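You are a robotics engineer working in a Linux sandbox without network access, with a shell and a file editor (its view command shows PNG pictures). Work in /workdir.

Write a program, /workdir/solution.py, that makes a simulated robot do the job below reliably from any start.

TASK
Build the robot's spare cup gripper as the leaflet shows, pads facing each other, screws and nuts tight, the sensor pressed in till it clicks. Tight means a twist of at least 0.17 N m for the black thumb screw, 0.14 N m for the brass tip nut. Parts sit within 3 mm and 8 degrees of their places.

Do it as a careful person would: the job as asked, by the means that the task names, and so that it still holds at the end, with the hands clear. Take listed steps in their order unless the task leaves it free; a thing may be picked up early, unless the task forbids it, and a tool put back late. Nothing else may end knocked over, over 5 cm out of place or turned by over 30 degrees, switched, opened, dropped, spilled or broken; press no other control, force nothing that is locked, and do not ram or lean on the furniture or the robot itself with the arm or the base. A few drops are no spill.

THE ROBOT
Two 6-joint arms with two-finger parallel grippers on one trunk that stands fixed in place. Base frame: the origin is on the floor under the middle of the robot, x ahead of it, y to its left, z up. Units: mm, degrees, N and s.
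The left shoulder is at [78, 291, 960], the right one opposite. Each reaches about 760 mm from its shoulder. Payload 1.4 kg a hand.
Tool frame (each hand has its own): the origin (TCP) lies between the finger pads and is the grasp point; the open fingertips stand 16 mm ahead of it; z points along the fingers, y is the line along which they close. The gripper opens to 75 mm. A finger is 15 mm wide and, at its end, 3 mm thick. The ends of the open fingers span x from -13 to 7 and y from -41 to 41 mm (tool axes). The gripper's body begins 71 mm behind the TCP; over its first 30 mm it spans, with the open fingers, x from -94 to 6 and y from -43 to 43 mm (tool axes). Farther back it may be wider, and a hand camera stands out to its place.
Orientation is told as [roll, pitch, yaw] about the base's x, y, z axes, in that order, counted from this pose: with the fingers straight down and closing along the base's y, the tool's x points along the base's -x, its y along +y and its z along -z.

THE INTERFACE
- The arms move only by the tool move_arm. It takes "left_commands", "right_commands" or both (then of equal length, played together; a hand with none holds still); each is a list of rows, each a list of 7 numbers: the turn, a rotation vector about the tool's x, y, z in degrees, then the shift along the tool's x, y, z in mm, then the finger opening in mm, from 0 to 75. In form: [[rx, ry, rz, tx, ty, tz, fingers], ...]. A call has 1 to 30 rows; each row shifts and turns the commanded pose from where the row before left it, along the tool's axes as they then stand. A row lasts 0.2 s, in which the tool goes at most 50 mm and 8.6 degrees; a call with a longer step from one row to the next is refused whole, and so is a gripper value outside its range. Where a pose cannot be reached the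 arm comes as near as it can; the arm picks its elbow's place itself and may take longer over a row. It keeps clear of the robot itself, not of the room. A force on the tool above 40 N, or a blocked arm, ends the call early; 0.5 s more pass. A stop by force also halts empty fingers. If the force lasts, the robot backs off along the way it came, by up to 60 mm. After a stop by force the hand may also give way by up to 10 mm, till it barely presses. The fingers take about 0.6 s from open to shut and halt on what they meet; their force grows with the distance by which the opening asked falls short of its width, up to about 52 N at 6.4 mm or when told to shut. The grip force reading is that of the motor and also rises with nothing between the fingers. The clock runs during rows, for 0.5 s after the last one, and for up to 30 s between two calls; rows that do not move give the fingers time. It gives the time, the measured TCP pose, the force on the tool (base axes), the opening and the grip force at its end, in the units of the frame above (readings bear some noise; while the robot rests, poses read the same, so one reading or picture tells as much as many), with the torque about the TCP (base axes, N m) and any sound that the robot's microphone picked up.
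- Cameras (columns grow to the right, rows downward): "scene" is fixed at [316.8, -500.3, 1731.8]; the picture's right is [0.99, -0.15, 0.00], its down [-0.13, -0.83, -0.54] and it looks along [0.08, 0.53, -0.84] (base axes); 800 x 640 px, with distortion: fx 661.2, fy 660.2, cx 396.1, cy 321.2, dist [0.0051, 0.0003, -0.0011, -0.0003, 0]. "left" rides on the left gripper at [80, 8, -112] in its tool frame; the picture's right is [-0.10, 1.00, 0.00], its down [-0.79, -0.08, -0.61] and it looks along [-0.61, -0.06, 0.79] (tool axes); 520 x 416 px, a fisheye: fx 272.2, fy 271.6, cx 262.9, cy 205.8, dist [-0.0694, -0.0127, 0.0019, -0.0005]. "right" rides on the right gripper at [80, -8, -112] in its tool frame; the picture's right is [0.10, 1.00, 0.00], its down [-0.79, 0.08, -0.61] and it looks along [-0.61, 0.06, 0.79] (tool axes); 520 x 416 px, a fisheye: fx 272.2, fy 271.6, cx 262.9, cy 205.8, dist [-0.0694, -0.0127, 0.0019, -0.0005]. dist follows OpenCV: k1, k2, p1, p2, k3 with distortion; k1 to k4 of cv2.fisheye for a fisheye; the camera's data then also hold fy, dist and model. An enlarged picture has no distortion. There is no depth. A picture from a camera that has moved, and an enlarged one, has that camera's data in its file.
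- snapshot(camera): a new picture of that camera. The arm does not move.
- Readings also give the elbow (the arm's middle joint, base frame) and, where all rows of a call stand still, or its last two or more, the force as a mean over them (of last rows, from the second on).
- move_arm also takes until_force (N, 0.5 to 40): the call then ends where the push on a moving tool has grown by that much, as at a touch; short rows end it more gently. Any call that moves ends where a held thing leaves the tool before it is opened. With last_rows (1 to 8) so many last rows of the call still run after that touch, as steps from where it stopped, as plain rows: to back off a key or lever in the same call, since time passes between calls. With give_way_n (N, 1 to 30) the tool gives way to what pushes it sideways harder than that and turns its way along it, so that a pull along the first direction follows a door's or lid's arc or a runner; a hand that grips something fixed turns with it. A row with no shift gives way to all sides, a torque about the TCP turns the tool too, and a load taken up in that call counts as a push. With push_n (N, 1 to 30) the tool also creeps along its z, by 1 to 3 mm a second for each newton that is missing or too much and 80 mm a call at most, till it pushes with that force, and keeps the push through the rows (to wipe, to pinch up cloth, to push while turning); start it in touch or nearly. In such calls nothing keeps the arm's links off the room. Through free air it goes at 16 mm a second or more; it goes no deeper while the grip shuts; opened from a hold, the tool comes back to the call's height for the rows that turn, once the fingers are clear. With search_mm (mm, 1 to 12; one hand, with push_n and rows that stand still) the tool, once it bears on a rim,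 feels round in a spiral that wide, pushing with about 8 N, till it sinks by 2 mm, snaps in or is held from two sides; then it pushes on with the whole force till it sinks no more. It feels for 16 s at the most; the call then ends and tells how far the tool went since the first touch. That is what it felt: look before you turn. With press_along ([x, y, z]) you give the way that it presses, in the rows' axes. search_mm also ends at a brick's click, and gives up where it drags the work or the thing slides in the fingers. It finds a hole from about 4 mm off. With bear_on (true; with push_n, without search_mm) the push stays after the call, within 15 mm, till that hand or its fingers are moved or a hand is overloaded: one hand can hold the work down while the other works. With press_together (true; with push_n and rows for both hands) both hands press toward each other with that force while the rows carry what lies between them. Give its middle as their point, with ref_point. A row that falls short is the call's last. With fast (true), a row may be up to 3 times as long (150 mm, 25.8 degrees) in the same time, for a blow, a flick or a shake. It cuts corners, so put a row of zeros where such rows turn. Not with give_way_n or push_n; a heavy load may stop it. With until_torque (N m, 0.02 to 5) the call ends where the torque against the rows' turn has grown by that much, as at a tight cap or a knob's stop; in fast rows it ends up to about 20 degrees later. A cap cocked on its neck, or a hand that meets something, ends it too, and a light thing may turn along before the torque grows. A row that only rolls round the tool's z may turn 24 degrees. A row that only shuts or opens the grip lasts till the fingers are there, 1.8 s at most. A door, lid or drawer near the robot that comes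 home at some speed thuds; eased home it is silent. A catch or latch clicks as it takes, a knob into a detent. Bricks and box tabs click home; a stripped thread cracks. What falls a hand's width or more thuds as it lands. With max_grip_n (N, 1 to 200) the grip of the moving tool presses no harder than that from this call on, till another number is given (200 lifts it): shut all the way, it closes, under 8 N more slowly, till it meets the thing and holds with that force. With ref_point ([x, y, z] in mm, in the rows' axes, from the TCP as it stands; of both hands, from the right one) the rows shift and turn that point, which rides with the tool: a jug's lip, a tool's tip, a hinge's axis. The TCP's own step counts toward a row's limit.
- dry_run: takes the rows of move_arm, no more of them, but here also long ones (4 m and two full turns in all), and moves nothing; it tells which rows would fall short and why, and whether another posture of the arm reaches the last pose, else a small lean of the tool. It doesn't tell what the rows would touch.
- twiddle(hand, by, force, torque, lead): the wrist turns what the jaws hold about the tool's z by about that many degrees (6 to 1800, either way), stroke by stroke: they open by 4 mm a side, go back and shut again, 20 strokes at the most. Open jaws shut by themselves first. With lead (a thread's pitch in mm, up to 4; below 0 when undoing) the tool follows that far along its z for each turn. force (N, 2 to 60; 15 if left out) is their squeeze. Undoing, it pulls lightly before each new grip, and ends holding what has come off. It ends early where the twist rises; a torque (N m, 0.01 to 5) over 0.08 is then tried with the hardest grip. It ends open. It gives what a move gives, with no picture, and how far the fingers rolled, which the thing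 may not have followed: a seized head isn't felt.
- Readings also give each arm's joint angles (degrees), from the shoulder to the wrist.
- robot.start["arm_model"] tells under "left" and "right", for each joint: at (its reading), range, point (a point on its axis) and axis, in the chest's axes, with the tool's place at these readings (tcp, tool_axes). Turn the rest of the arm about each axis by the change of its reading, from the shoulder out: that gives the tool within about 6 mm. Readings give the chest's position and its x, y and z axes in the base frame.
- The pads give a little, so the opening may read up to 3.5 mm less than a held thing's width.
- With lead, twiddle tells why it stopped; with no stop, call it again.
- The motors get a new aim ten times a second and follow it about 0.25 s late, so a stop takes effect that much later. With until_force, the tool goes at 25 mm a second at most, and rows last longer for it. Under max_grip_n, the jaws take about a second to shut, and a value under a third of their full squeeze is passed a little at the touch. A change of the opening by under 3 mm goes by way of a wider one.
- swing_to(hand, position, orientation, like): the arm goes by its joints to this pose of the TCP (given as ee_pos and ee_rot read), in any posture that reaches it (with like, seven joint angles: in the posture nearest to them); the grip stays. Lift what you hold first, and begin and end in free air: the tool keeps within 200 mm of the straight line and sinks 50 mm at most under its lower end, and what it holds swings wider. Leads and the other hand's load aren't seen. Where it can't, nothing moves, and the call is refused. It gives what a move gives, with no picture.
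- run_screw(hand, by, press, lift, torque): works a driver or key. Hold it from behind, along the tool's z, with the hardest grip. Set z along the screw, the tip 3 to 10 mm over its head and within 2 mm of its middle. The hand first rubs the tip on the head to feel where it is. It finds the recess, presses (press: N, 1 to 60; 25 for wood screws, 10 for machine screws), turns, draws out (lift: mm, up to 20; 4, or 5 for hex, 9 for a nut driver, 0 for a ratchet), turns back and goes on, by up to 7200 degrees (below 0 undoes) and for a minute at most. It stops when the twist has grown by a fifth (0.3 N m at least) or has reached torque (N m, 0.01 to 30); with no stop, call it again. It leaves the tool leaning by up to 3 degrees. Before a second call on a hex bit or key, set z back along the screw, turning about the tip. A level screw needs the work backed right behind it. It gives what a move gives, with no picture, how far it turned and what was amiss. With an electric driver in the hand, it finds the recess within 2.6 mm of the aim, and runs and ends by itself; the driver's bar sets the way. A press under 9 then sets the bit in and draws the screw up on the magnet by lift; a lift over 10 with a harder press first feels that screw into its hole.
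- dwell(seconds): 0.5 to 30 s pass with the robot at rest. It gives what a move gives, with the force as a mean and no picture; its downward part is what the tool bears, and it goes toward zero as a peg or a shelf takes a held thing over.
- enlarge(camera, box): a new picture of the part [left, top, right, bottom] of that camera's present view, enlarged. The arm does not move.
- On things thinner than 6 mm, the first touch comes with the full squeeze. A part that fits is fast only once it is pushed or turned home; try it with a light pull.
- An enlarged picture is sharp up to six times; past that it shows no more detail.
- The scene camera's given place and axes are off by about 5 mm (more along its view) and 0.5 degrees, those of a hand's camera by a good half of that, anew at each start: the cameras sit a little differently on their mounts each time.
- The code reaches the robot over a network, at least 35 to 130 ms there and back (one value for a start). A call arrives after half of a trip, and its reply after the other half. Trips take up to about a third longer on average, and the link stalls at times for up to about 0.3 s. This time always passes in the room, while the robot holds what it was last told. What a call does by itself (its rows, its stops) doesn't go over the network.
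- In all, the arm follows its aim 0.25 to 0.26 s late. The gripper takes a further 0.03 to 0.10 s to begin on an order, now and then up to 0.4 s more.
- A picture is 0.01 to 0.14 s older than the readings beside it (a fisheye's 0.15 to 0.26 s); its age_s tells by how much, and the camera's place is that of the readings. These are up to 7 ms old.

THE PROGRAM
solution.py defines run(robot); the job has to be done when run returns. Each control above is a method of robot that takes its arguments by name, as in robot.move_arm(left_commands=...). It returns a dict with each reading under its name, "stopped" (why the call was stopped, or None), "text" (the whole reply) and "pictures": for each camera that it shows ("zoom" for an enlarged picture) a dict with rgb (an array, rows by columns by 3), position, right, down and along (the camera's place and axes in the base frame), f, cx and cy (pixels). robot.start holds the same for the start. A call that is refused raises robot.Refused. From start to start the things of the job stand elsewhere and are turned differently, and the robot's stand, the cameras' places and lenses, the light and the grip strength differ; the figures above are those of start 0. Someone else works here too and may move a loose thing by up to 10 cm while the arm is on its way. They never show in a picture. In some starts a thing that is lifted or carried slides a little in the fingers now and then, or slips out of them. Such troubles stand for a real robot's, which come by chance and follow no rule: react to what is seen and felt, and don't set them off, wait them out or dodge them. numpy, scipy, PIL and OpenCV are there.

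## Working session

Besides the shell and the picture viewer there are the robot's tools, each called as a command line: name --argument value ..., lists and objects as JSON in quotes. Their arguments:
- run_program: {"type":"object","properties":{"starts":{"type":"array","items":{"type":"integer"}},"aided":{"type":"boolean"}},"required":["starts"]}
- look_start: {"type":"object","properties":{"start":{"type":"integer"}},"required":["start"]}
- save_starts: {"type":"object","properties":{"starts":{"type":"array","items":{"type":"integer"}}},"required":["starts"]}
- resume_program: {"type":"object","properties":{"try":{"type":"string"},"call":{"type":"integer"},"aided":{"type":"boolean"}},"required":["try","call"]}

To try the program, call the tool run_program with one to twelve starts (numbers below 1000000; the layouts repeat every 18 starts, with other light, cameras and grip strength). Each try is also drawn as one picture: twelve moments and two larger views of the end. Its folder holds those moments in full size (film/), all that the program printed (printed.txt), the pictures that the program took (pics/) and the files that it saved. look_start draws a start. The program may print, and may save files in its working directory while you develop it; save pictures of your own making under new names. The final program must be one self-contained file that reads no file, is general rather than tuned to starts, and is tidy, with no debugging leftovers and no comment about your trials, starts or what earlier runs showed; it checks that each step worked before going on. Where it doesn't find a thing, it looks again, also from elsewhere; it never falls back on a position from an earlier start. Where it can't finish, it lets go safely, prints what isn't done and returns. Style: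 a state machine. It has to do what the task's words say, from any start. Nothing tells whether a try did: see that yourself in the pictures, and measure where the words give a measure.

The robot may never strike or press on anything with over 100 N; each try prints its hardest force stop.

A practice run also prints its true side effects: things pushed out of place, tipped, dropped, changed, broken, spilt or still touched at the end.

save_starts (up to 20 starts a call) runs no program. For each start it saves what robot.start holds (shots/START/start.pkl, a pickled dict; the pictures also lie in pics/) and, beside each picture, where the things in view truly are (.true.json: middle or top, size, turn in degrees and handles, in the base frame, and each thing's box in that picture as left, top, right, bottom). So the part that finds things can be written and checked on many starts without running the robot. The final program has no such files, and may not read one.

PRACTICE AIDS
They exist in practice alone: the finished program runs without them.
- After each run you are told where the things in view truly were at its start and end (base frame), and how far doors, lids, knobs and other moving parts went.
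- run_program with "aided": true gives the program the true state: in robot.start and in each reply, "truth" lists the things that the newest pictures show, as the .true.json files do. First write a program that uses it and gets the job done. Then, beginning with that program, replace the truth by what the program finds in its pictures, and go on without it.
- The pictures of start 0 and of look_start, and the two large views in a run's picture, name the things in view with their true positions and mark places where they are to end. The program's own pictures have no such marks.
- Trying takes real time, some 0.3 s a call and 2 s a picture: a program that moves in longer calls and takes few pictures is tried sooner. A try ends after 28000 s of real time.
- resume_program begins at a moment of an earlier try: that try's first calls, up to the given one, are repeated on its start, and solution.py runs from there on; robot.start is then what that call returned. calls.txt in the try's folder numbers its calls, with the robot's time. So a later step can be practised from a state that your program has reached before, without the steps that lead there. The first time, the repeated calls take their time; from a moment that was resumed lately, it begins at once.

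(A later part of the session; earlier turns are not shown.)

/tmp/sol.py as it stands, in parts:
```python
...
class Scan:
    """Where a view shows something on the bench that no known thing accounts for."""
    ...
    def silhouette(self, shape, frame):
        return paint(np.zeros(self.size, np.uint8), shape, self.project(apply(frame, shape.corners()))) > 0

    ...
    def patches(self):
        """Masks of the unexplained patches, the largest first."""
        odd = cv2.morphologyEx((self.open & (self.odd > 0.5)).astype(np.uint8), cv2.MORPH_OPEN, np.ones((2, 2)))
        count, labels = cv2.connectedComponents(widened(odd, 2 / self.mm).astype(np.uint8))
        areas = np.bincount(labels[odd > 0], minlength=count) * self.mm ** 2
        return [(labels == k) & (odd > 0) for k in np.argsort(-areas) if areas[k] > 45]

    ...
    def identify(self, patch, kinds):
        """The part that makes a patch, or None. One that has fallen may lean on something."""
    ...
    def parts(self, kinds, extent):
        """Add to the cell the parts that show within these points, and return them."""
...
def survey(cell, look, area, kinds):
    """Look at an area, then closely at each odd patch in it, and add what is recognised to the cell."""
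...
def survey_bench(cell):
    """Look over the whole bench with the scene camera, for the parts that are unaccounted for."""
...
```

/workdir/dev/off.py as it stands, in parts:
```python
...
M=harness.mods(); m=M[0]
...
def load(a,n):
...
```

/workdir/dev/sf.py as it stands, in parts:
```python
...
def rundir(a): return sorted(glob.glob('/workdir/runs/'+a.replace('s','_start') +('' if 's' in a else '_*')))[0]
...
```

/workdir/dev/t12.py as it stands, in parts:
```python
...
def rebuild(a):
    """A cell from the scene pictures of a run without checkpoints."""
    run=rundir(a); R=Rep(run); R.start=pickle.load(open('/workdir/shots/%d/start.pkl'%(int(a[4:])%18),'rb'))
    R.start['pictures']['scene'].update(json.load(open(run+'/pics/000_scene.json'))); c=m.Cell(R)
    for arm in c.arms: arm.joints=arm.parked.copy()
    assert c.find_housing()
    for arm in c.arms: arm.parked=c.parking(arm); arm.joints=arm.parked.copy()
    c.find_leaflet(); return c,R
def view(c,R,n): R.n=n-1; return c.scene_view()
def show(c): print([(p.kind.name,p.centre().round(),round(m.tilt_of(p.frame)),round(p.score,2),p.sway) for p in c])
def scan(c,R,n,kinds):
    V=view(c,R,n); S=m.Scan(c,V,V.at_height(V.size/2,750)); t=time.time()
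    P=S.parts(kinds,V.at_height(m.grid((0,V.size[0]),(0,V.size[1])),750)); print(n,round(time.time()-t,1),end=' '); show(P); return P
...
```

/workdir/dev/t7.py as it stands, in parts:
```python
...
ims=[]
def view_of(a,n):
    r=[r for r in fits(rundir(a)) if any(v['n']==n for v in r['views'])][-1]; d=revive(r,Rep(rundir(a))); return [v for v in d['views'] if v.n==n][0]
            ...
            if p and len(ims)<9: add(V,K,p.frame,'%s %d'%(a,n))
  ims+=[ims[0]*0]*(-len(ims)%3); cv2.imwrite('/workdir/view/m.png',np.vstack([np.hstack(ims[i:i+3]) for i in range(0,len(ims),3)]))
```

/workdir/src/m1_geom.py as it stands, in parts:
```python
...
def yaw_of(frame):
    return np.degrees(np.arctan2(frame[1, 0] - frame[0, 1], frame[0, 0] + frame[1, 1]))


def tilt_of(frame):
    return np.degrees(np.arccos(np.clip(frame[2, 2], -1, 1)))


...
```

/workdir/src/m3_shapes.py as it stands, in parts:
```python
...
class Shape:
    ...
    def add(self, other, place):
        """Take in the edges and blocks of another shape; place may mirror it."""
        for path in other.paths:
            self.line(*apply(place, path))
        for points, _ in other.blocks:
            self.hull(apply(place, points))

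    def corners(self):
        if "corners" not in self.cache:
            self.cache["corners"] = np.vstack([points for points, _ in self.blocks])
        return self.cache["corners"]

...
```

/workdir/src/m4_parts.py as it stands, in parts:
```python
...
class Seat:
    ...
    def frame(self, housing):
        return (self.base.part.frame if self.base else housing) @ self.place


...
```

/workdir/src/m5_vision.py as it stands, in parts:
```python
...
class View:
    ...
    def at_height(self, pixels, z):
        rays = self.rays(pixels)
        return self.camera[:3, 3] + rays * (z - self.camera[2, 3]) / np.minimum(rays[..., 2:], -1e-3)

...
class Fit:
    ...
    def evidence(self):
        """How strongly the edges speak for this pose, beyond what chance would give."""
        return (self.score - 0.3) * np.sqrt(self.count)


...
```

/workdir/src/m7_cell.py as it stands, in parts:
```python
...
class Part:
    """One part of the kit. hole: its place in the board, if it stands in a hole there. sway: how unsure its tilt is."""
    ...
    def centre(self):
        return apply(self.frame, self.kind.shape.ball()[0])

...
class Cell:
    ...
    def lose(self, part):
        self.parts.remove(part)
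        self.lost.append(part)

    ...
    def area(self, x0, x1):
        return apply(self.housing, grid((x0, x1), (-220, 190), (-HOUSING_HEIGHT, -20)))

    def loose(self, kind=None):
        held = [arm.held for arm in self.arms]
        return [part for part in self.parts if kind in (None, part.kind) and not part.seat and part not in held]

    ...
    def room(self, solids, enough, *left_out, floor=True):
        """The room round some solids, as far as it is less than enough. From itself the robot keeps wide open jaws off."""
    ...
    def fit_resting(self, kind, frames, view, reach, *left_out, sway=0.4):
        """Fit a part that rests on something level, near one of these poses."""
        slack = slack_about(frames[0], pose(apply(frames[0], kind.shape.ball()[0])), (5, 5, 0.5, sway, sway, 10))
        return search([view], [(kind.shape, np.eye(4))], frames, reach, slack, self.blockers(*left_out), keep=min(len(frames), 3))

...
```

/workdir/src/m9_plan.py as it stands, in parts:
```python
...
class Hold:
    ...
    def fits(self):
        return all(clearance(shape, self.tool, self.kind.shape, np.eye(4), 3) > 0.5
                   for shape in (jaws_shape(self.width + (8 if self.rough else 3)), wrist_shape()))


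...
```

```bash
cd /workdir && cat src/m5_vision.py && sed -n 195,337p src/m4_parts.py
```

```text
from m3_shapes import *


# ----------------------------------------------------------------------------
# Pictures, and fitting shapes to their edges
# ----------------------------------------------------------------------------

class View:
    """An enlarged picture, its camera's pose, and what of the robot stands before it, told in the camera's frame."""

    def __init__(self, picture, camera, screens=()):
        self.rgb = np.asarray(picture["rgb"])
        self.f = picture["f"]
        self.centre = np.array([picture["cx"], picture["cy"]]) - 0.5
        self.size = np.array(self.rgb.shape[1::-1])
        self.camera, self.screens = camera, screens
        self.tone = cv2.GaussianBlur(self.rgb.astype(np.float32), (0, 0), 0.7)
        self.cache = {}

    def project(self, points):
        local = apply(inv(self.camera), points)
        return local[..., :2] / np.maximum(local[..., 2:], 1.0) * self.f + self.centre

    def rays(self, pixels):
        slopes = (np.asarray(pixels, float) - self.centre) / self.f
        return np.concatenate([slopes, np.ones_like(slopes[..., :1])], -1) @ self.camera[:3, :3].T

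    def at_height(self, pixels, z):
        rays = self.rays(pixels)
        return self.camera[:3, 3] + rays * (z - self.camera[2, 3]) / np.minimum(rays[..., 2:], -1e-3)

    def inside(self, pixels, border=3):
        return ((pixels > border) & (pixels < self.size - 1 - border)).all(-1)

    def shows(self, points, blockers=()):
        seen, eye = self.inside(self.project(points)), self.camera[:3, 3]
        for shape, frame, grow in [(s, self.camera @ place, g) for s, place, g in self.screens] + list(blockers):
            seen[seen] = ~hidden(points[seen], eye, shape, frame, grow)
        return seen

    def mm_per_pixel(self, point):
        return max(apply(inv(self.camera), point)[2], 30.0) / self.f


def sample(image, pixels):
    spots = np.ascontiguousarray(pixels, np.float32).reshape(len(pixels), -1, 2)
    values = cv2.remap(image, spots, None, cv2.INTER_LINEAR, borderMode=cv2.BORDER_REPLICATE)
    return values.reshape(pixels.shape[:-1] + image.shape[2:])


class Outline:
    """The edge points of a rigid group of shapes that one view shows."""

    def __init__(self, view, group, frame, blockers=(), spacing=7.0):
        self.view = view
        eye = view.camera[:3, 3]
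        placed = [(shape, frame @ place, 0.6) for shape, place in group]
        points, directions = [], []
        for index, (shape, place) in enumerate(group):
            world = frame @ place
            mm = view.mm_per_pixel(apply(world, shape.ball()[0]))
            local, along = shape.edge_points(apply(inv(world), eye), spacing * mm)
            spots = apply(world, local)
            seen = view.shows(spots, placed[:index] + placed[index + 1:] + list(blockers))
            points.append(apply(place, local[seen]))
            directions.append(along[seen] @ place[:3, :3].T)
        self.points, self.directions = np.vstack(points), np.vstack(directions)

    def pixels(self, frame):
        return self.view.project(apply(frame, self.points))

    def scan(self, frame, reach):
        """Measure the edge strength along each point's normal, up to reach pixels either way."""
        self.origins = self.pixels(frame)
        tangents = unit(self.view.project(apply(frame, self.points + 0.1 * self.directions)) - self.origins)
        self.normals = tangents[:, ::-1] * [1, -1]
        self.reach = int(np.ceil(reach))
        offsets = np.arange(-self.reach - 1, self.reach + 2, dtype=np.float32)
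        line = self.origins[:, None] + offsets[:, None] * self.normals[:, None]
        before, middle, after = (sample(self.view.tone, line + side * tangents[:, None]) for side in (-1.5, 0, 1.5))
        profile = (before + middle + after) / 3
        self.strength = norm(profile[:, 2:] - profile[:, :-2]) / 2 * self.view.inside(line[:, 1:-1], 1)
        along = norm(after - before)[:, 1:-1] / 3
        faint = 0.03 * (profile[:, 1:-1].mean(2) + 40)
        self.quality = self.strength ** 2 / (self.strength ** 2 + 6 * along ** 2 + faint ** 2)

    def peaks(self, count=4):
        """The offsets and qualities of the best few edges on each normal."""
        left, here, right = self.strength[:, :-2], self.strength[:, 1:-1], self.strength[:, 2:]
        nearby = cv2.dilate(self.strength.astype(np.float32), np.ones((1, 9), np.uint8))[:, 1:-1]
        quality = self.quality[:, 1:-1] * ((here > left) & (here >= right)) * np.minimum(1, 1.5 * here / (nearby + 1e-6))
        fraction = np.clip(0.5 * (right - left) / np.maximum(2 * here - left - right, 1e-6), -0.5, 0.5)
        best = np.argsort(-quality, axis=1)[:, :count]
        return best + 1 - self.reach + np.take_along_axis(fraction, best, 1), np.take_along_axis(quality, best, 1)

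    def moved(self, frame):
        return ((self.pixels(frame) - self.origins) * self.normals).sum(1)

    def jacobian(self, frame):
        """How many pixels each point moves along its normal for a step of the frame."""
        to_camera = inv(self.view.camera) @ frame
        local = apply(to_camera, self.points)
        depth = local[:, 2:]
        pull = np.c_[self.normals, -(self.normals * local[:, :2]).sum(1, keepdims=True) / depth] * self.view.f / depth
        pull = pull @ to_camera[:3, :3]
        return np.c_[pull, np.radians(np.cross(self.points, pull))]


class Fit:
    def __init__(self, frame, score=0.0, count=0, information=None):
        self.frame, self.score, self.count = frame, score, count
        self.information = np.zeros((6, 6)) if information is None else information

    def evidence(self):
        """How strongly the edges speak for this pose, beyond what chance would give."""
        return (self.score - 0.3) * np.sqrt(self.count)


def fit(views, group, frame, slack, blockers=(), reaches=(10, 4), anchor=None, spacing=7.0):
    """Refine the pose of a group of shapes. slack tells how far each of its six steps may stray from anchor."""
    anchor = frame if anchor is None else anchor
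    stiffness = np.diag(1 / np.square(slack)) if np.ndim(slack) == 1 else slack
    for reach in reaches:
        outlines = [Outline(view, group, frame, blockers, spacing) for view in views]
        outlines = [outline for outline in outlines if len(outline.points) > 3]
        if sum(len(outline.points) for outline in outlines) < 10:
            return Fit(frame)
        for outline in outlines:
            outline.scan(frame, reach + 2)
        offsets, quality = (np.vstack(part) for part in zip(*(outline.peaks() for outline in outlines)))
        jacobian = np.vstack([outline.jacobian(frame) for outline in outlines])
        for width in np.geomspace(max(reach / 2, 1.0), max(reach / 8, 0.7), 7):
            misses = offsets - np.concatenate([outline.moved(frame) for outline in outlines])[:, None]
            votes = quality * np.exp(-0.5 * (misses / width) ** 2)
            support = votes.sum(1)
            weights = support / (support + 0.3) / (2 * width) ** 2
            miss = (votes * misses).sum(1) / (support + 1e-9)
            information = jacobian.T @ (jacobian * weights[:, None])
            pull = jacobian.T @ (weights * miss) - stiffness @ step_of(inv(anchor) @ frame)
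            frame = frame @ step(np.linalg.solve(information + stiffness, pull))
    leeway = max(1.2, 0.35 / views[0].mm_per_pixel(frame[:3, 3]))
    score = (quality * np.exp(-0.5 * (misses / leeway) ** 2)).max(1).mean()
    return Fit(frame, float(score), len(miss), information)


def sweep(views, group, frame, steps, blockers=(), blur=2.0, spacing=9.0):
    """How well the edges match after each of many small steps of the frame."""
    total, count = np.zeros(len(steps)), 0
    for view in views:
        outline = Outline(view, group, frame, blockers, spacing)
        if len(outline.points) < 4:
            continue
        pixels = outline.pixels(frame)
        tangents = view.project(apply(frame, outline.points + 0.1 * outline.directions)) - pixels
        bins = np.round(np.arctan2(tangents[:, 1], tangents[:, 0]) / np.pi * 8).astype(int) % 8
        flow = np.stack([(outline.pixels(frame @ step(0.1 * axis)) - pixels) * 10 for axis in np.eye(6)])
        maps, scale = edge_maps(view, blur)
        spots = ((pixels + np.tensordot(steps, flow, 1) + 0.5) / scale + 1).astype(np.int32)
        columns = np.clip(spots[..., 0], 0, maps.shape[2] - 1)
        rows = np.clip(spots[..., 1], 0, maps.shape[1] - 1)
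        total += maps[bins, rows, columns].sum(1)
        count += len(pixels)
    return total / max(count, 12)


def edge_maps(view, blur):
    """For eight directions, how clearly an edge of that direction passes within blur pixels."""
    if "edges" not in view.cache:
        dx, dy = (cv2.Sobel(np.log(view.tone + 40), cv2.CV_32F, *order, scale=0.125) for order in ((1, 0), (0, 1)))
        xx, xy, yy = (cv2.GaussianBlur(cv2.transform(a * b, np.ones((1, 3))), (0, 0), 0.8)
                      for a, b in ((dx, dx), (dx, dy), (dy, dy)))
        view.cache["edges"] = []
        for angle in np.arange(8) * np.pi / 8:
            sine, cosine = float(np.sin(angle)), float(np.cos(angle))
            across = sine * sine * xx - 2 * sine * cosine * xy + cosine * cosine * yy
            view.cache["edges"].append(across / (across + 5 * (xx + yy - across) + 0.04 ** 2))
    blur = int(round(blur))
    scale = max(1, blur // 2)
    if blur not in view.cache:
        kernel = np.ones((blur // 2 * 2 + 1,) * 2, np.uint8)
        maps = [cv2.resize(cv2.dilate(edges, kernel), None, fx=1 / scale, fy=1 / scale, interpolation=cv2.INTER_AREA)
                for edges in view.cache["edges"]]
        view.cache[blur] = np.stack([np.pad(cv2.GaussianBlur(m, (0, 0), 0.4 * blur / scale), 1) for m in maps])
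    return view.cache[blur], scale


def search(views, group, frames, reach, slack, blockers=(), level=True, keep=2):
    """Fit a group that lies within reach of one of the frames: on their level, or else across the first view."""
    mm = views[0].mm_per_pixel(frames[0][:3, 3])
    blur = int(np.clip(reach / mm / 18, 2, 6)) * 2
    offsets = span(reach, 0.8 * blur * mm)
    shifts = grid(offsets, offsets, (0,)) @ (np.eye(3) if level else views[0].camera[:3, :3].T)
    guesses = []
    for frame in frames:
        steps = np.c_[shifts @ frame[:3, :3], 0 * shifts]
        scores = sweep(views[:1], group, frame, steps, blockers, blur)
        for _ in range(keep):
            best = scores.argmax()
            guesses.append((scores[best], shifted(frame, shifts[best])))
            scores[norm(shifts - shifts[best]) < 2.5 * blur * mm] = -1
    guesses.sort(key=lambda guess: -guess[0])
    fits = [fit(views, group, frame, slack, blockers, (2.2 * blur, 1.1 * blur, 3)) for _, frame in guesses[:keep]]
    return max(fits, key=lambda found: found.score)


def search_along(views, group, frame, steps, slack, blockers=()):
    """Fit a group that lies near the frame, after one of these steps."""
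    scores, fits = sweep(views, group, frame, steps, blockers), []
    floor = 0.9 * scores.max()
    while len(fits) < 2 and scores.max() >= floor:
        best = steps[scores.argmax()]
        fits.append(fit(views, group, frame @ step(best), slack, blockers, (6, 3), frame))
        scores[norm(steps - best) < 1.2] = -1
    return max(fits, key=lambda found: found.score)


def search_in_depth(views, group, frame, doubt, stiffness, blockers=()):
    """Fit a group whose distance from the first view's camera is in doubt by about so much; its size tells."""
    sight = unit(apply(frame, group[0][0].ball()[0]) - views[0].camera[:3, 3])
    along = np.r_[sight @ frame[:3, :3], 0, 0, 0]
    stiffness = stiffness + 100 * np.outer(along, along)

    def fit_at(depth):
        return fit(views, group, shifted(frame, sight * depth), stiffness, blockers, (8, 4, 3), spacing=5.0)

    depths = span(2.5 * doubt, 1.7)
    odds = np.exp([60 * fit_at(depth).score - 0.5 * (depth / doubt) ** 2 for depth in depths])
    return fit_at(odds @ depths / odds.sum())


def slack_about(frame, pivot, slack):
    """The stiffness of a frame that may stray by slack along and about the axes of pivot."""
    carried = carry_step(inv(pivot) @ frame)
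    return carried.T @ np.diag(1 / np.square(slack)) @ carried


def plan_view(view, frame, xs, ys):
    """The picture laid onto the xy plane of a frame: rows follow xs, columns ys."""
    points = apply(frame, np.stack(np.meshgrid(xs, ys, [0.0], indexing="ij"), -1)[:, :, 0])
    pixels = view.project(points)
    return sample(view.tone, pixels), view.inside(pixels)

def leaflet_shape():
    shape = Shape("leaflet")
    face = [(-211, 0, 2), (211, 0, 2), (211, -151.5, 264), (-211, -151.5, 264)]
    shape.line(*face, face[0])
    shape.hull(face + [(x, y - 5, z - 2) for x, y, z in face])
    shape.block(rect(-211, 211, -190, -5), 0, 2)
    return shape


class Kind:
    """One sort of part.

    colour: its hue against the table's, how far that may stray, and its darkest and lightest tone.
    turns: how many turns about its axis look alike (0: it is round). flips: it looks alike upside down.
    grips: for each, the point that the pads close on, their heading, the width, and how far behind
    the fingertips that point may lie. rough_grips will only do for fetching it: it may turn in them.
    """

    def __init__(self, shape, count, weight_centre, colour, grips, rough_grips=(), turns=1, flips=False):
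        self.name, self.shape, self.count, self.colour = shape.name, shape, count, colour
        self.grips, self.rough_grips = grips, list(rough_grips)
        self.weight_centre = np.array(weight_centre, float)
        self.height = shape.corners()[:, 2].max()
        self.round = turns == 0
        self.turns = turns
        self.alike = [flat(yaw=yaw) for yaw in np.arange(0, 360, 360 / (turns or 72))]
        if flips:
            self.alike += [turned @ flat(z=self.height) @ spin(x=180) for turned in self.alike]
        self.alike = np.array(self.alike)

    def rests(self):
        """The poses in which it can lie on a level face, centred over the origin, each with its angle of tipping."""
        corners, rests = self.shape.corners(), []
        for down in np.vstack([-UP, UP, np.unique(ConvexHull(corners).equations[:, :3].round(3), axis=0)]):
            down = unit((norm(down[:2]), 0, down[2]) if self.round or self.turns > 2 else down)
            axis = np.cross(down, -UP)
            frame = spin(*unit(axis if norm(axis) > 1e-6 else (0, 1, 0)) * np.degrees(np.arccos(-down[2])))
            points, weight = apply(frame, corners), apply(frame, self.weight_centre)
            floor = points[:, 2].min()
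            foot = cv2.convexHull(points[points[:, 2] < floor + 0.9, :2].astype(np.float32))
            tipping = np.degrees(np.arctan2(cv2.pointPolygonTest(foot, tuple(weight[:2]), True), weight[2] - floor))
            new = all((self.alike[:, :3, :3] @ rest[2, :3] @ down).min() > -0.99 for rest, _ in rests)
            if not rests or new and tipping > (4 if self.round else 10):
                rests.append((self.grounded(frame), tipping))
        return rests

    def leanings(self):
        """Poses at all tilts, for a part that has fallen against something."""
        leanings = []
        for tilt, yaw in grid(np.arange(0, 181, 15), np.arange(0, 360, 5)):
            frame = spin(y=tilt) @ flat(yaw=yaw)
            if all((self.alike[:, :3, :3] @ other[2, :3] @ frame[2, :3]).max() < (0.97 if self.round else 0.95) for other in leanings):
                leanings.append(self.grounded(frame))
        return leanings

    def grounded(self, frame):
        """This pose, shifted till the part is centred over the origin and touches its level."""
        return shifted(frame, -np.r_[apply(frame, self.shape.ball()[0])[:2], apply(frame, self.shape.corners())[:, 2].min()])

    def yaws(self, rest, pitch):
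        """The turns of a resting part about the vertical that differ from one another."""
        if abs(rest[2, 2]) < 0.99:
            return np.arange(0, 360, pitch)
        return np.arange(0, 360 / self.turns if self.turns else 1, pitch)

    def nearest(self, frame, other):
        """Of the poses that look like frame, the one that is turned least from the other."""
        choices = frame @ self.alike
        best = choices[np.argmax(np.einsum("nij,ij->n", choices[:, :3, :3], other[:3, :3]))]
        return best @ flat(yaw=yaw_of(inv(best) @ other)) if self.round else best


DOWEL_HOLES = [flat(100, 30, 6), flat(50, 30, 6)]
BOARD_HOLES = ([circle(3.5, *spot) for spot in ((100, 30), (50, 30), (100, -32), (40, -32))] + [circle(5.5, -20, -32)]
               + [rect(x - 8.2, x + 8.2, y - 16.5, y + 16.5) for x, y in ((-35, 30), (-95, 5))])
BRASS, ORANGE, BLUE, WOOD = (92, 25, -9, 9), (55, 25, -9, 9), (222, 20, -9, 9), (105, 35, 0.3, 9)
STEEL, WHITE, GREY, BLACK = (217, 45, -9, 9), (217, 45, -0.1, 9), (217, 45, -0.8, 1), (265, 95, -9, 0.35)

HOUSING, CRADLE, LEAFLET = housing_shape(), cradle_shape(), leaflet_shape()
BOARD = Kind(board_shape(), 1, (0, 0, 8), WOOD, [])
PINION = Kind(pinion_shape(), 1, (0, 0, 4.5), BRASS,
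              [((0, 0, 5.5), heading, 20, (3.5, 2, 0.5)) for heading in (0, 22.5, 45, 67.5)], turns=4, flips=True)
RACK = Kind(rack_shape(), 2, (12.5, 5, 23.5), STEEL,
            [((0, 0, z), heading, 12, (9, 3)) for z in (68, 45) for heading in (0, 90)],
            [((0, 0, z), heading, 16, (9,)) for z in (68, 45) for heading in (25, 65, 115, 155)])
DOWEL = Kind(dowel_shape(), 2, (0, 0, 13), STEEL, [((0, 0, 21), 0, 6, (6, 4, 2, 0.7, -0.3))], turns=0, flips=True)
COVER = Kind(cover_shape(), 1, (0, 0, 3), BLUE, [((x, 0, 3.5), 0, 56, (6, 3, 1.5, -0.2)) for x in (0, 12, 24)], turns=2)
SCREW = Kind(screw_shape(), 2, (0, 0, 26), BLACK, [((0, 0, 30.5), 0, 24, (3, 1.5, 0))], [((0, 0, 19), 0, 12, (3,))], turns=0)
SENSOR = Kind(sensor_shape(), 1, (0, 0, 11.5), BLACK, [((0, 0, 13), 0, 22, (3.5, 2))], turns=0)
FINGER = Kind(finger_shape(), 2, (3, 0, 27), WHITE,
              [((3.5, 0, z), heading, width, (9, 5)) for z in (44, 28, 12) for heading, width in ((0, 24), (90, 27))],
              [((3.5, 0, z), heading, 33, (9, 2)) for z in (48, 28) for heading in (22, 68, 112, 158)])
PAD = Kind(pad_shape(), 2, (0.5, 0, 22.5), ORANGE, [((3.7, 0, 34), 0, 32, (9, 4, 0))],
           [((0, 0, 38), heading, 15 + abs(heading - 90) // 4, (9, 2)) for heading in (55, 72, 90, 108, 125)], flips=True)
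PLATE = Kind(plate_shape(), 2, (6.5, 0, 4.5), GREY,
             [((5, 0, 4.5), heading, width, (2.5, 1, -0.5)) for heading, width in ((0, 24), (90, 30))],
             [((5, 0, 4.5), heading, 35, (2, 0.5)) for heading in (22, 68, 112, 158)], flips=True)
NUT = Kind(nut_shape(), 2, (0, 0, 7.5), BRASS, [((0, 0, 9), 0, 22, (6, 4, 2))], turns=0)
KINDS = [PINION, RACK, DOWEL, COVER, SCREW, SENSOR, FINGER, PAD, PLATE, NUT]
THREADED = [SCREW, NUT]


class Seat:
    """Where one part goes: its place on the housing, or on the part in another seat.

    Heights over that place: the part comes in sideways above top, has to pass a close fit at each of the entries,
    and is let go at rest. A screw or nut rests on its thread, and the cover slides down its dowels by itself.
    """

    def __init__(self, kind, place, entries, base=None, top=0.0, rest=0.0):
        self.kind, self.place, self.entries, self.base = kind, place, entries, base
        self.top, self.rest = max(top, entries[0]), rest
        self.part, self.fastened = None, False

    def root(self):
        return self.base.root() if self.base else self

    def home(self, housing):
        """Where the part belongs, with the racks in their places."""
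        return (self.base.home(housing) if self.base else housing) @ self.place

    def frame(self, housing):
        return (self.base.part.frame if self.base else housing) @ self.place


def leaflet_steps():
    """The seats, step by step as the leaflet lists them; within a step the order is free."""
    ends = flat(), flat(yaw=180)
    racks = [Seat(RACK, end @ flat(-58, -0.1, -10), [10]) for end in ends]
    fingers = [Seat(FINGER, flat(z=18.2), [63], rack, top=75) for rack in racks]
    return [[Seat(PINION, flat(z=-9.8), [9])],
            racks,
            [Seat(DOWEL, end @ flat(-86, 17, -10), [10]) for end in ends],
            [Seat(COVER, flat(), [71, 16], top=83, rest=6)],
            [Seat(SCREW, end @ flat(-102, 0, -8), [14], rest=6.2) for end in ends],
            [Seat(SENSOR, flat(z=1), [5])],
            fingers,
            [Seat(PAD, flat(17.3, 0, 10.2), [46], finger) for finger in fingers],
            [Seat(PLATE, flat(z=74.2), [7], rack, top=19) for rack in racks],
            [Seat(NUT, flat(z=83.2), [10], rack, rest=7.3) for rack in racks]]
```

```bash
cd /workdir/dev && export OMP_NUM_THREADS=1 && sed -n 1,191p ../src/m3_shapes.py | grep -n "def clearance" -A22 && cat > t13.py <<'EOF'
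from t12 import *
from t7 import view_of,add,ims
def tell(tag,c,S,p):
    sil=S.silhouette(p.kind.shape,p.frame); ev=S.evidence(p.kind)
    f=c.fit_resting(p.kind,[p.frame],S.view,1.0,p,sway=p.sway)
    print(tag,p.kind.name,p.centre().round(),'tilt',round(m.tilt_of(p.frame)),'score',round(p.score,2),'count',f.count,'sway',p.sway,'open %.2f fill %.2f'%(S.open[sil].mean(),(ev[sil]>0).mean()),'room %.1f'%c.room([(p.kind.shape,p.frame)],30,p,floor=False),'low %.1f'%p.corners()[:,2].min())
def scan2(a,c,R,n,K,V=None):
    V=V or view(c,R,n); S=m.Scan(c,V,V.at_height(V.size/2,750))
    for patch in S.patches()[:4]:
        p=S.identify(patch,[K])
        if p:
            tell('%s %d'%(a,n),c,S,p)
            if len(ims)<12 and p.sway>1: add(V,K,p.frame,'%s %d'%(a,n))
c,R=rebuild('041s202'); m.survey_bench(c); c.lose(c.loose(m.PINION)[0])
for n in (74,75,77,79): scan2('202',c,R,n,m.PINION)
for a,lo,hi,K in (('040s190',1150,1165,m.PAD),('040s186',832,836,m.PAD),('040s189',85,125,m.PINION),('039s176',88,130,m.PINION),('039s169',161,175,m.RACK)):
    job,nm,R=load(a,lo); c=job.cell; c.lost=[m.Part(K,np.eye(4),0)]; c.doubted=[]; ns=sorted({r['views'][0]['n'] for r in fits(rundir(a)) if r['name']==K.name and lo<=r['views'][0]['n']<=hi})
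    for n in ns[:3]:
        c.parts=[p for p in c.parts if p.seat or p.kind is not K]; scan2(a,c,R,n,K,view_of(a,n))
ims+=[ims[0]*0]*(-len(ims)%4); cv2.imwrite('/workdir/view/m.png',np.vstack([np.hstack(ims[i:i+4]) for i in range(0,len(ims),4)]))
EOF
python t13.py 2>&1 | cut -c1-200
```

```text
164:def clearance(shape, frame, other, other_frame, enough):
165-    """The room between two shapes, as far as it is less than enough."""
166-    between = inv(frame) @ other_frame
167-    (centre, radius), (other_centre, other_radius) = shape.ball(), other.ball()
168-    if norm(apply(between, other_centre) - centre) > radius + other_radius + enough:
169-        return enough
170-    room = enough
171-    for solid, probe, place in ((shape, other, between), (other, shape, inv(between))):
172-        centre, radius = probe.ball()
173-        if solid.distance(apply(place, centre)) > radius + enough:
174-            return enough
175-        points = apply(place, probe.cloud())
176-        near = ((points > solid.corners().min(0) - enough) & (points < solid.corners().max(0) + enough)).all(1)
177-        if near.any():
178-            room = min(room, float(solid.distance(points[near]).min()))
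179-    return room
180-
181-
182-def hidden(points, eye, shape, frame, grow=0.0):
183-    """Which of the points a placed shape hides from the eye."""
184-    centre, radius = shape.ball()
185-    result = np.zeros(len(points), bool)
186-    rays, towards = unit(points - eye), apply(frame, centre) - eye
202 74 pinion [413.  36. 750.] tilt 35 score 0.81 count 10 sway 10.0 open 1.00 fill 0.65 room -8.0 low 740.6
202 74 pinion [369.  37. 750.] tilt 35 score 0.82 count 11 sway 10.0 open 1.00 fill 0.73 room -7.7 low 740.6
202 75 pinion [ 386. -109.  764.] tilt 33 score 0.92 count 49 sway 10.0 open 1.00 fill 0.81 room -0.0 low 755.6
202 77 pinion [ 384. -109.  764.] tilt 33 score 0.92 count 46 sway 10.0 open 1.00 fill 0.81 room -0.0 low 755.4
202 77 pinion [ 408. -168.  764.] tilt 32 score 0.86 count 47 sway 10.0 open 1.00 fill 0.74 room 0.0 low 755.5
202 79 pinion [597. 436. 744.] tilt 0 score 0.75 count 77 sway 0.4 open 1.00 fill 0.93 room 13.2 low 740.0
040s190 1156 pad [398. -36. 758.] tilt 64 score 0.56 count 81 sway 10.0 open 0.37 fill 0.37 room 0.4 low 740.9
040s190 1163 pad [401. -43. 758.] tilt 63 score 0.74 count 178 sway 10.0 open 0.54 fill 0.54 room 3.8 low 740.8
040s186 834 pad [624. -53. 755.] tilt 88 score 0.82 count 136 sway 10.0 open 0.81 fill 0.81 room 6.5 low 744.3
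040s189 88 pinion [520. 150. 808.] tilt 41 score 0.53 count 39 sway 10.0 open 0.68 fill 0.63 room -1.1 low 799.3
040s189 93 pinion [520. 150. 808.] tilt 41 score 0.51 count 39 sway 10.0 open 0.68 fill 0.63 room -1.1 low 799.3
040s189 95 pinion [520. 150. 808.] tilt 41 score 0.52 count 39 sway 10.0 open 0.68 fill 0.63 room -1.1 low 799.3
039s176 90 pinion [316. 442. 808.] tilt 49 score 0.63 count 58 sway 10.0 open 0.79 fill 0.78 room -1.4 low 798.7
039s176 95 pinion [316. 441. 810.] tilt 49 score 0.65 count 50 sway 10.0 open 0.80 fill 0.80 room -0.1 low 800.1
039s176 98 pinion [316. 441. 810.] tilt 49 score 0.64 count 49 sway 10.0 open 0.80 fill 0.80 room -0.1 low 800.1
```

View /workdir/view/m.png

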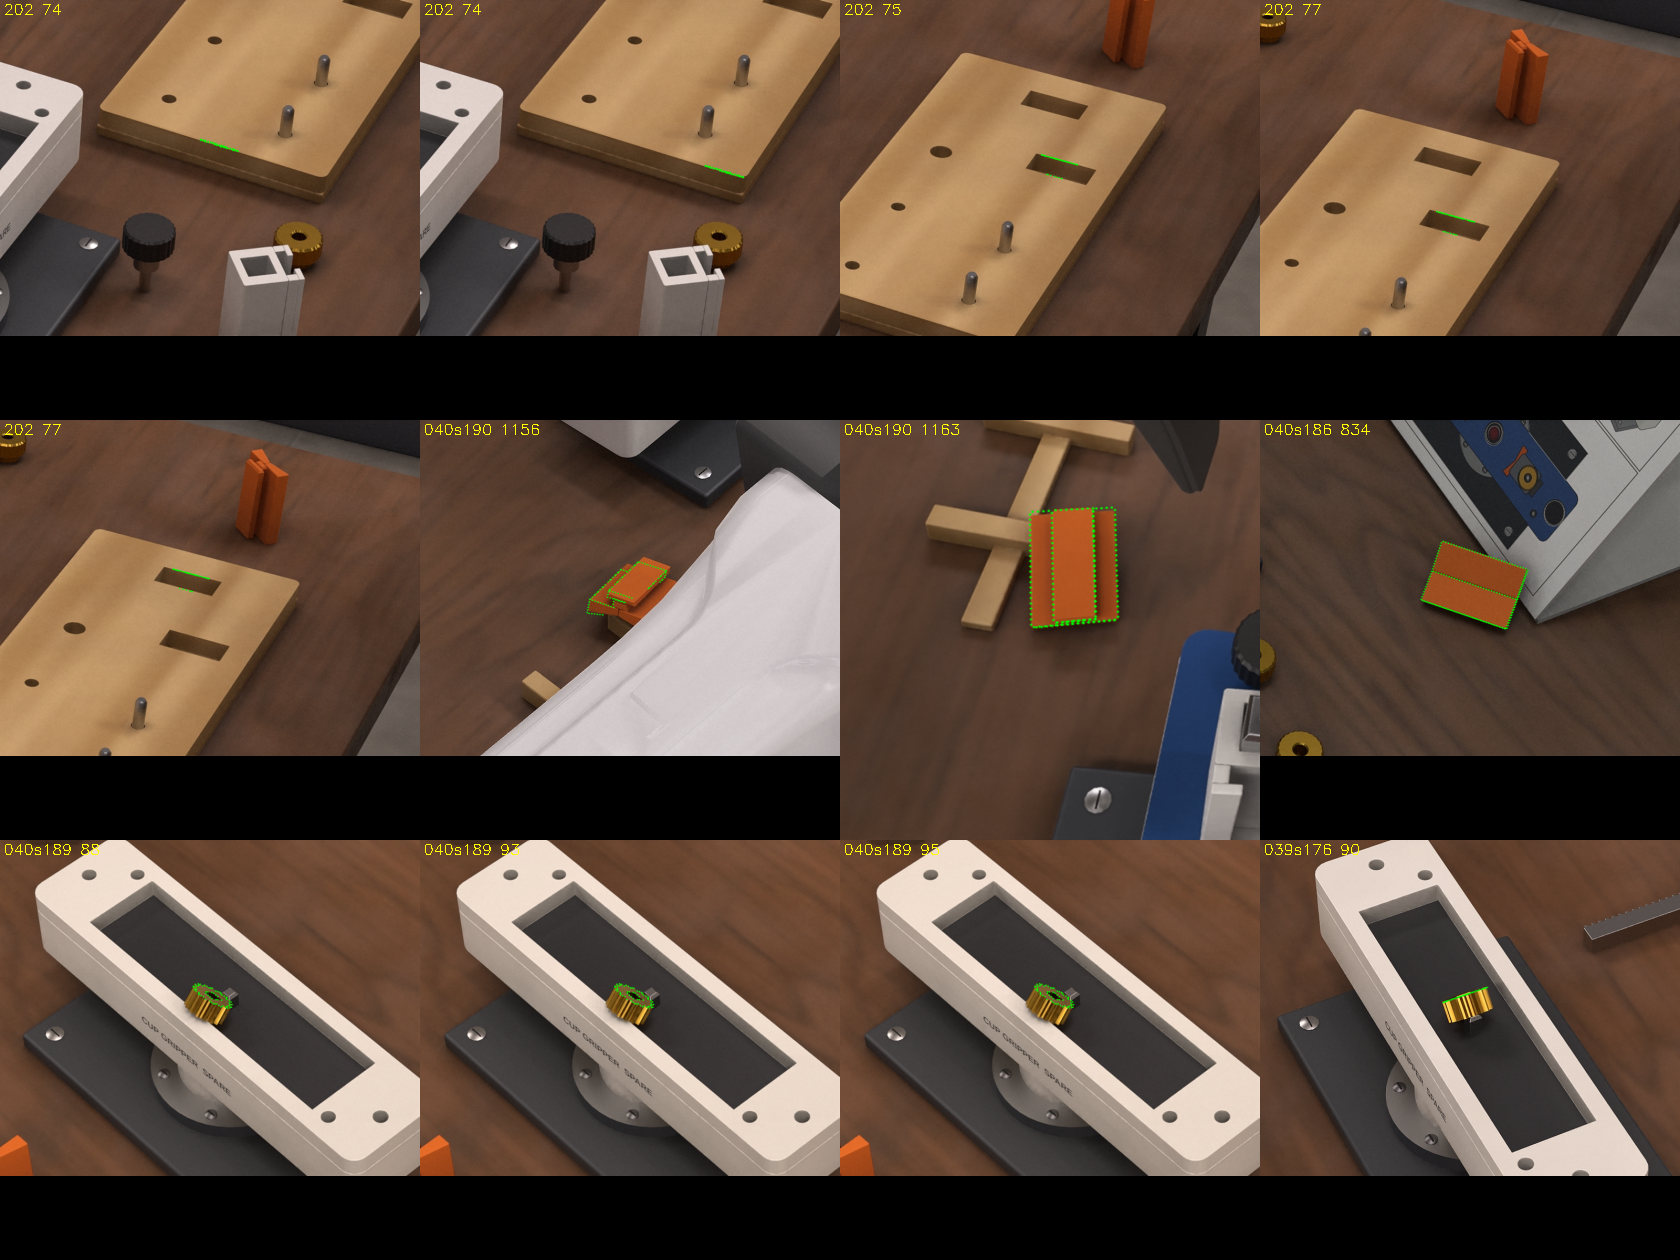

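```bash
cd /workdir/dev && export OMP_NUM_THREADS=1 && grep -n "def cover_shape" -A22 ../src/m4_parts.py && grep -n "def board_shape" -A12 ../src/m4_parts.py && grep -n "def cradle_shape" -A10 ../src/m4_parts.py && cat > t14.py <<'EOF'
from t12 import *
from t7 import add,ims
c,R=rebuild('041s196'); M[3].DEBUG=1; m.survey(c,c.scene_view,c.area(-560,560),[m.BOARD,m.COVER]); show(c.parts)
p0=c.loose(m.COVER)[0]; c.lose(p0)
for n in (398,399):
    V=view(c,R,n); f=c.fit_resting(m.COVER,[p0.frame],V,10.0); print(n,f.score,f.count,f.frame[:3,3],m.yaw_of(f.frame)); add(V,m.COVER,f.frame,'true')
    for p in scan(c,R,n,[m.COVER]): add(V,m.COVER,p.frame,'found'); c.parts.remove(p)
ims+=[ims[0]*0]*(-len(ims)%4); cv2.imwrite('/workdir/view/m.png',np.vstack([np.hstack(ims[i:i+4]) for i in range(0,len(ims),4)]))
EOF
python t14.py 2>&1 | cut -c1-200
```

```text
64:def cover_shape():
65-    shape, outer = Shape("cover"), rect(-114, 114, -28, 28, 8)
66-    shape.rim(outer, 0.2)
67-    shape.rim(outer, 6)
68-    shape.rim(circle(5), 6)
69-    for side in (1, -1):
70-        window = side * rect(42, 74, -8.4, 8.4)
71-        shape.rim(window, 6)
72-        shape.rim(window, 0.2)
73-        shape.rim(circle(3.4, 102 * side), 6)
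74-        shape.rim(circle(3.25, 86 * side, -17 * side), 6)
75-        shape.pierced(side * np.maximum(outer, (0, -28)), window, 0, 6)
76-    return shape
77-
78-
79-def screw_shape():
80-    shape = Shape("thumb screw")
81-    for radius, z0, z1 in ((2.65, 0.6, 14), (5.95, 14, 25), (11.95, 25, 35)):
82-        shape.barrel(radius, z0, z1)
83-        shape.rim(circle(radius), z0)
84-    shape.rim(circle(11.95), 35)
85-    shape.block(circle(11.9, count=20), 35, 36, circle(10.85, count=20))
86-    return shape
179:def board_shape():
180-    shape, outer = Shape("board"), rect(-125, 125, -60, 60, 3)
181-    shape.block(outer, 0, 16)
182-    shape.rim(outer, 0)
183-    for outline in [outer] + BOARD_HOLES:
184-        shape.rim(outline, 16)
185-    return shape
186-
187-
188-def cradle_shape():
189-    shape = Shape("cradle")
190-    shape.block(rect(-100, 100, -8, 8), -12, -0.5)
191-    for x in (-30, 30):
188:def cradle_shape():
189-    shape = Shape("cradle")
190-    shape.block(rect(-100, 100, -8, 8), -12, -0.5)
191-    for x in (-30, 30):
192-        shape.block(rect(x - 5, x + 5, -34, 34), -12, -0.5)
193-    return shape
194-
195-
196-def leaflet_shape():
197-    shape = Shape("leaflet")
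198-    face = [(-211, 0, 2), (211, 0, 2), (211, -151.5, 264), (-211, -151.5, 264)]
board 25526 0 45 0.8 323 230453
board 25526 180 106 0.72 238 163573
cover 21940 0 45 0.75 437 206998
cover 21940 180 -31 0.65 366 148148
[('dowel', array([333., -44., 759.]), 0, 0.6, 0.4), ('dowel', array([298., -79., 759.]), 0, 0.6, 0.4), ('cover', array([673., 273., 755.]), 0, np.float64(0.75), 0.4)]
398 0.7921967774788599 140 [666.98 273.94 751.88] 46.65767713334608
cover 6288 0 47 0.79 140 36616
cover 6288 180 -103 0.67 106 24030
cover 2637 119 150 0.16 123 -4078
cover 2626 141 156 0.19 47 -2026
cover 2605 99 -149 0.12 50 -3282
cover 2594 75 106 0.17 74 -2873
cover 2352 59 92 0.19 45 -1659
cover 2327 40 81 0.12 89 -3861
cover 2243 92 -142 0.14 131 -4166
cover 886 44 -109 0.08 132 -2188
cover 818 61 -127 0.1 42 -1055
398 6.8 [('cover', array([667., 274., 755.]), 0, np.float64(0.79), 0.4)]
399 0.8679208212250098 457 [667.03 273.78 751.68] 46.65457039227717
cover 5846 0 47 0.66 465 45039
cover 5846 180 -43 0.75 363 50065
399 0.2 [('cover', array([665., 271., 755.]), 180, np.float64(0.75), 0.4)]
```

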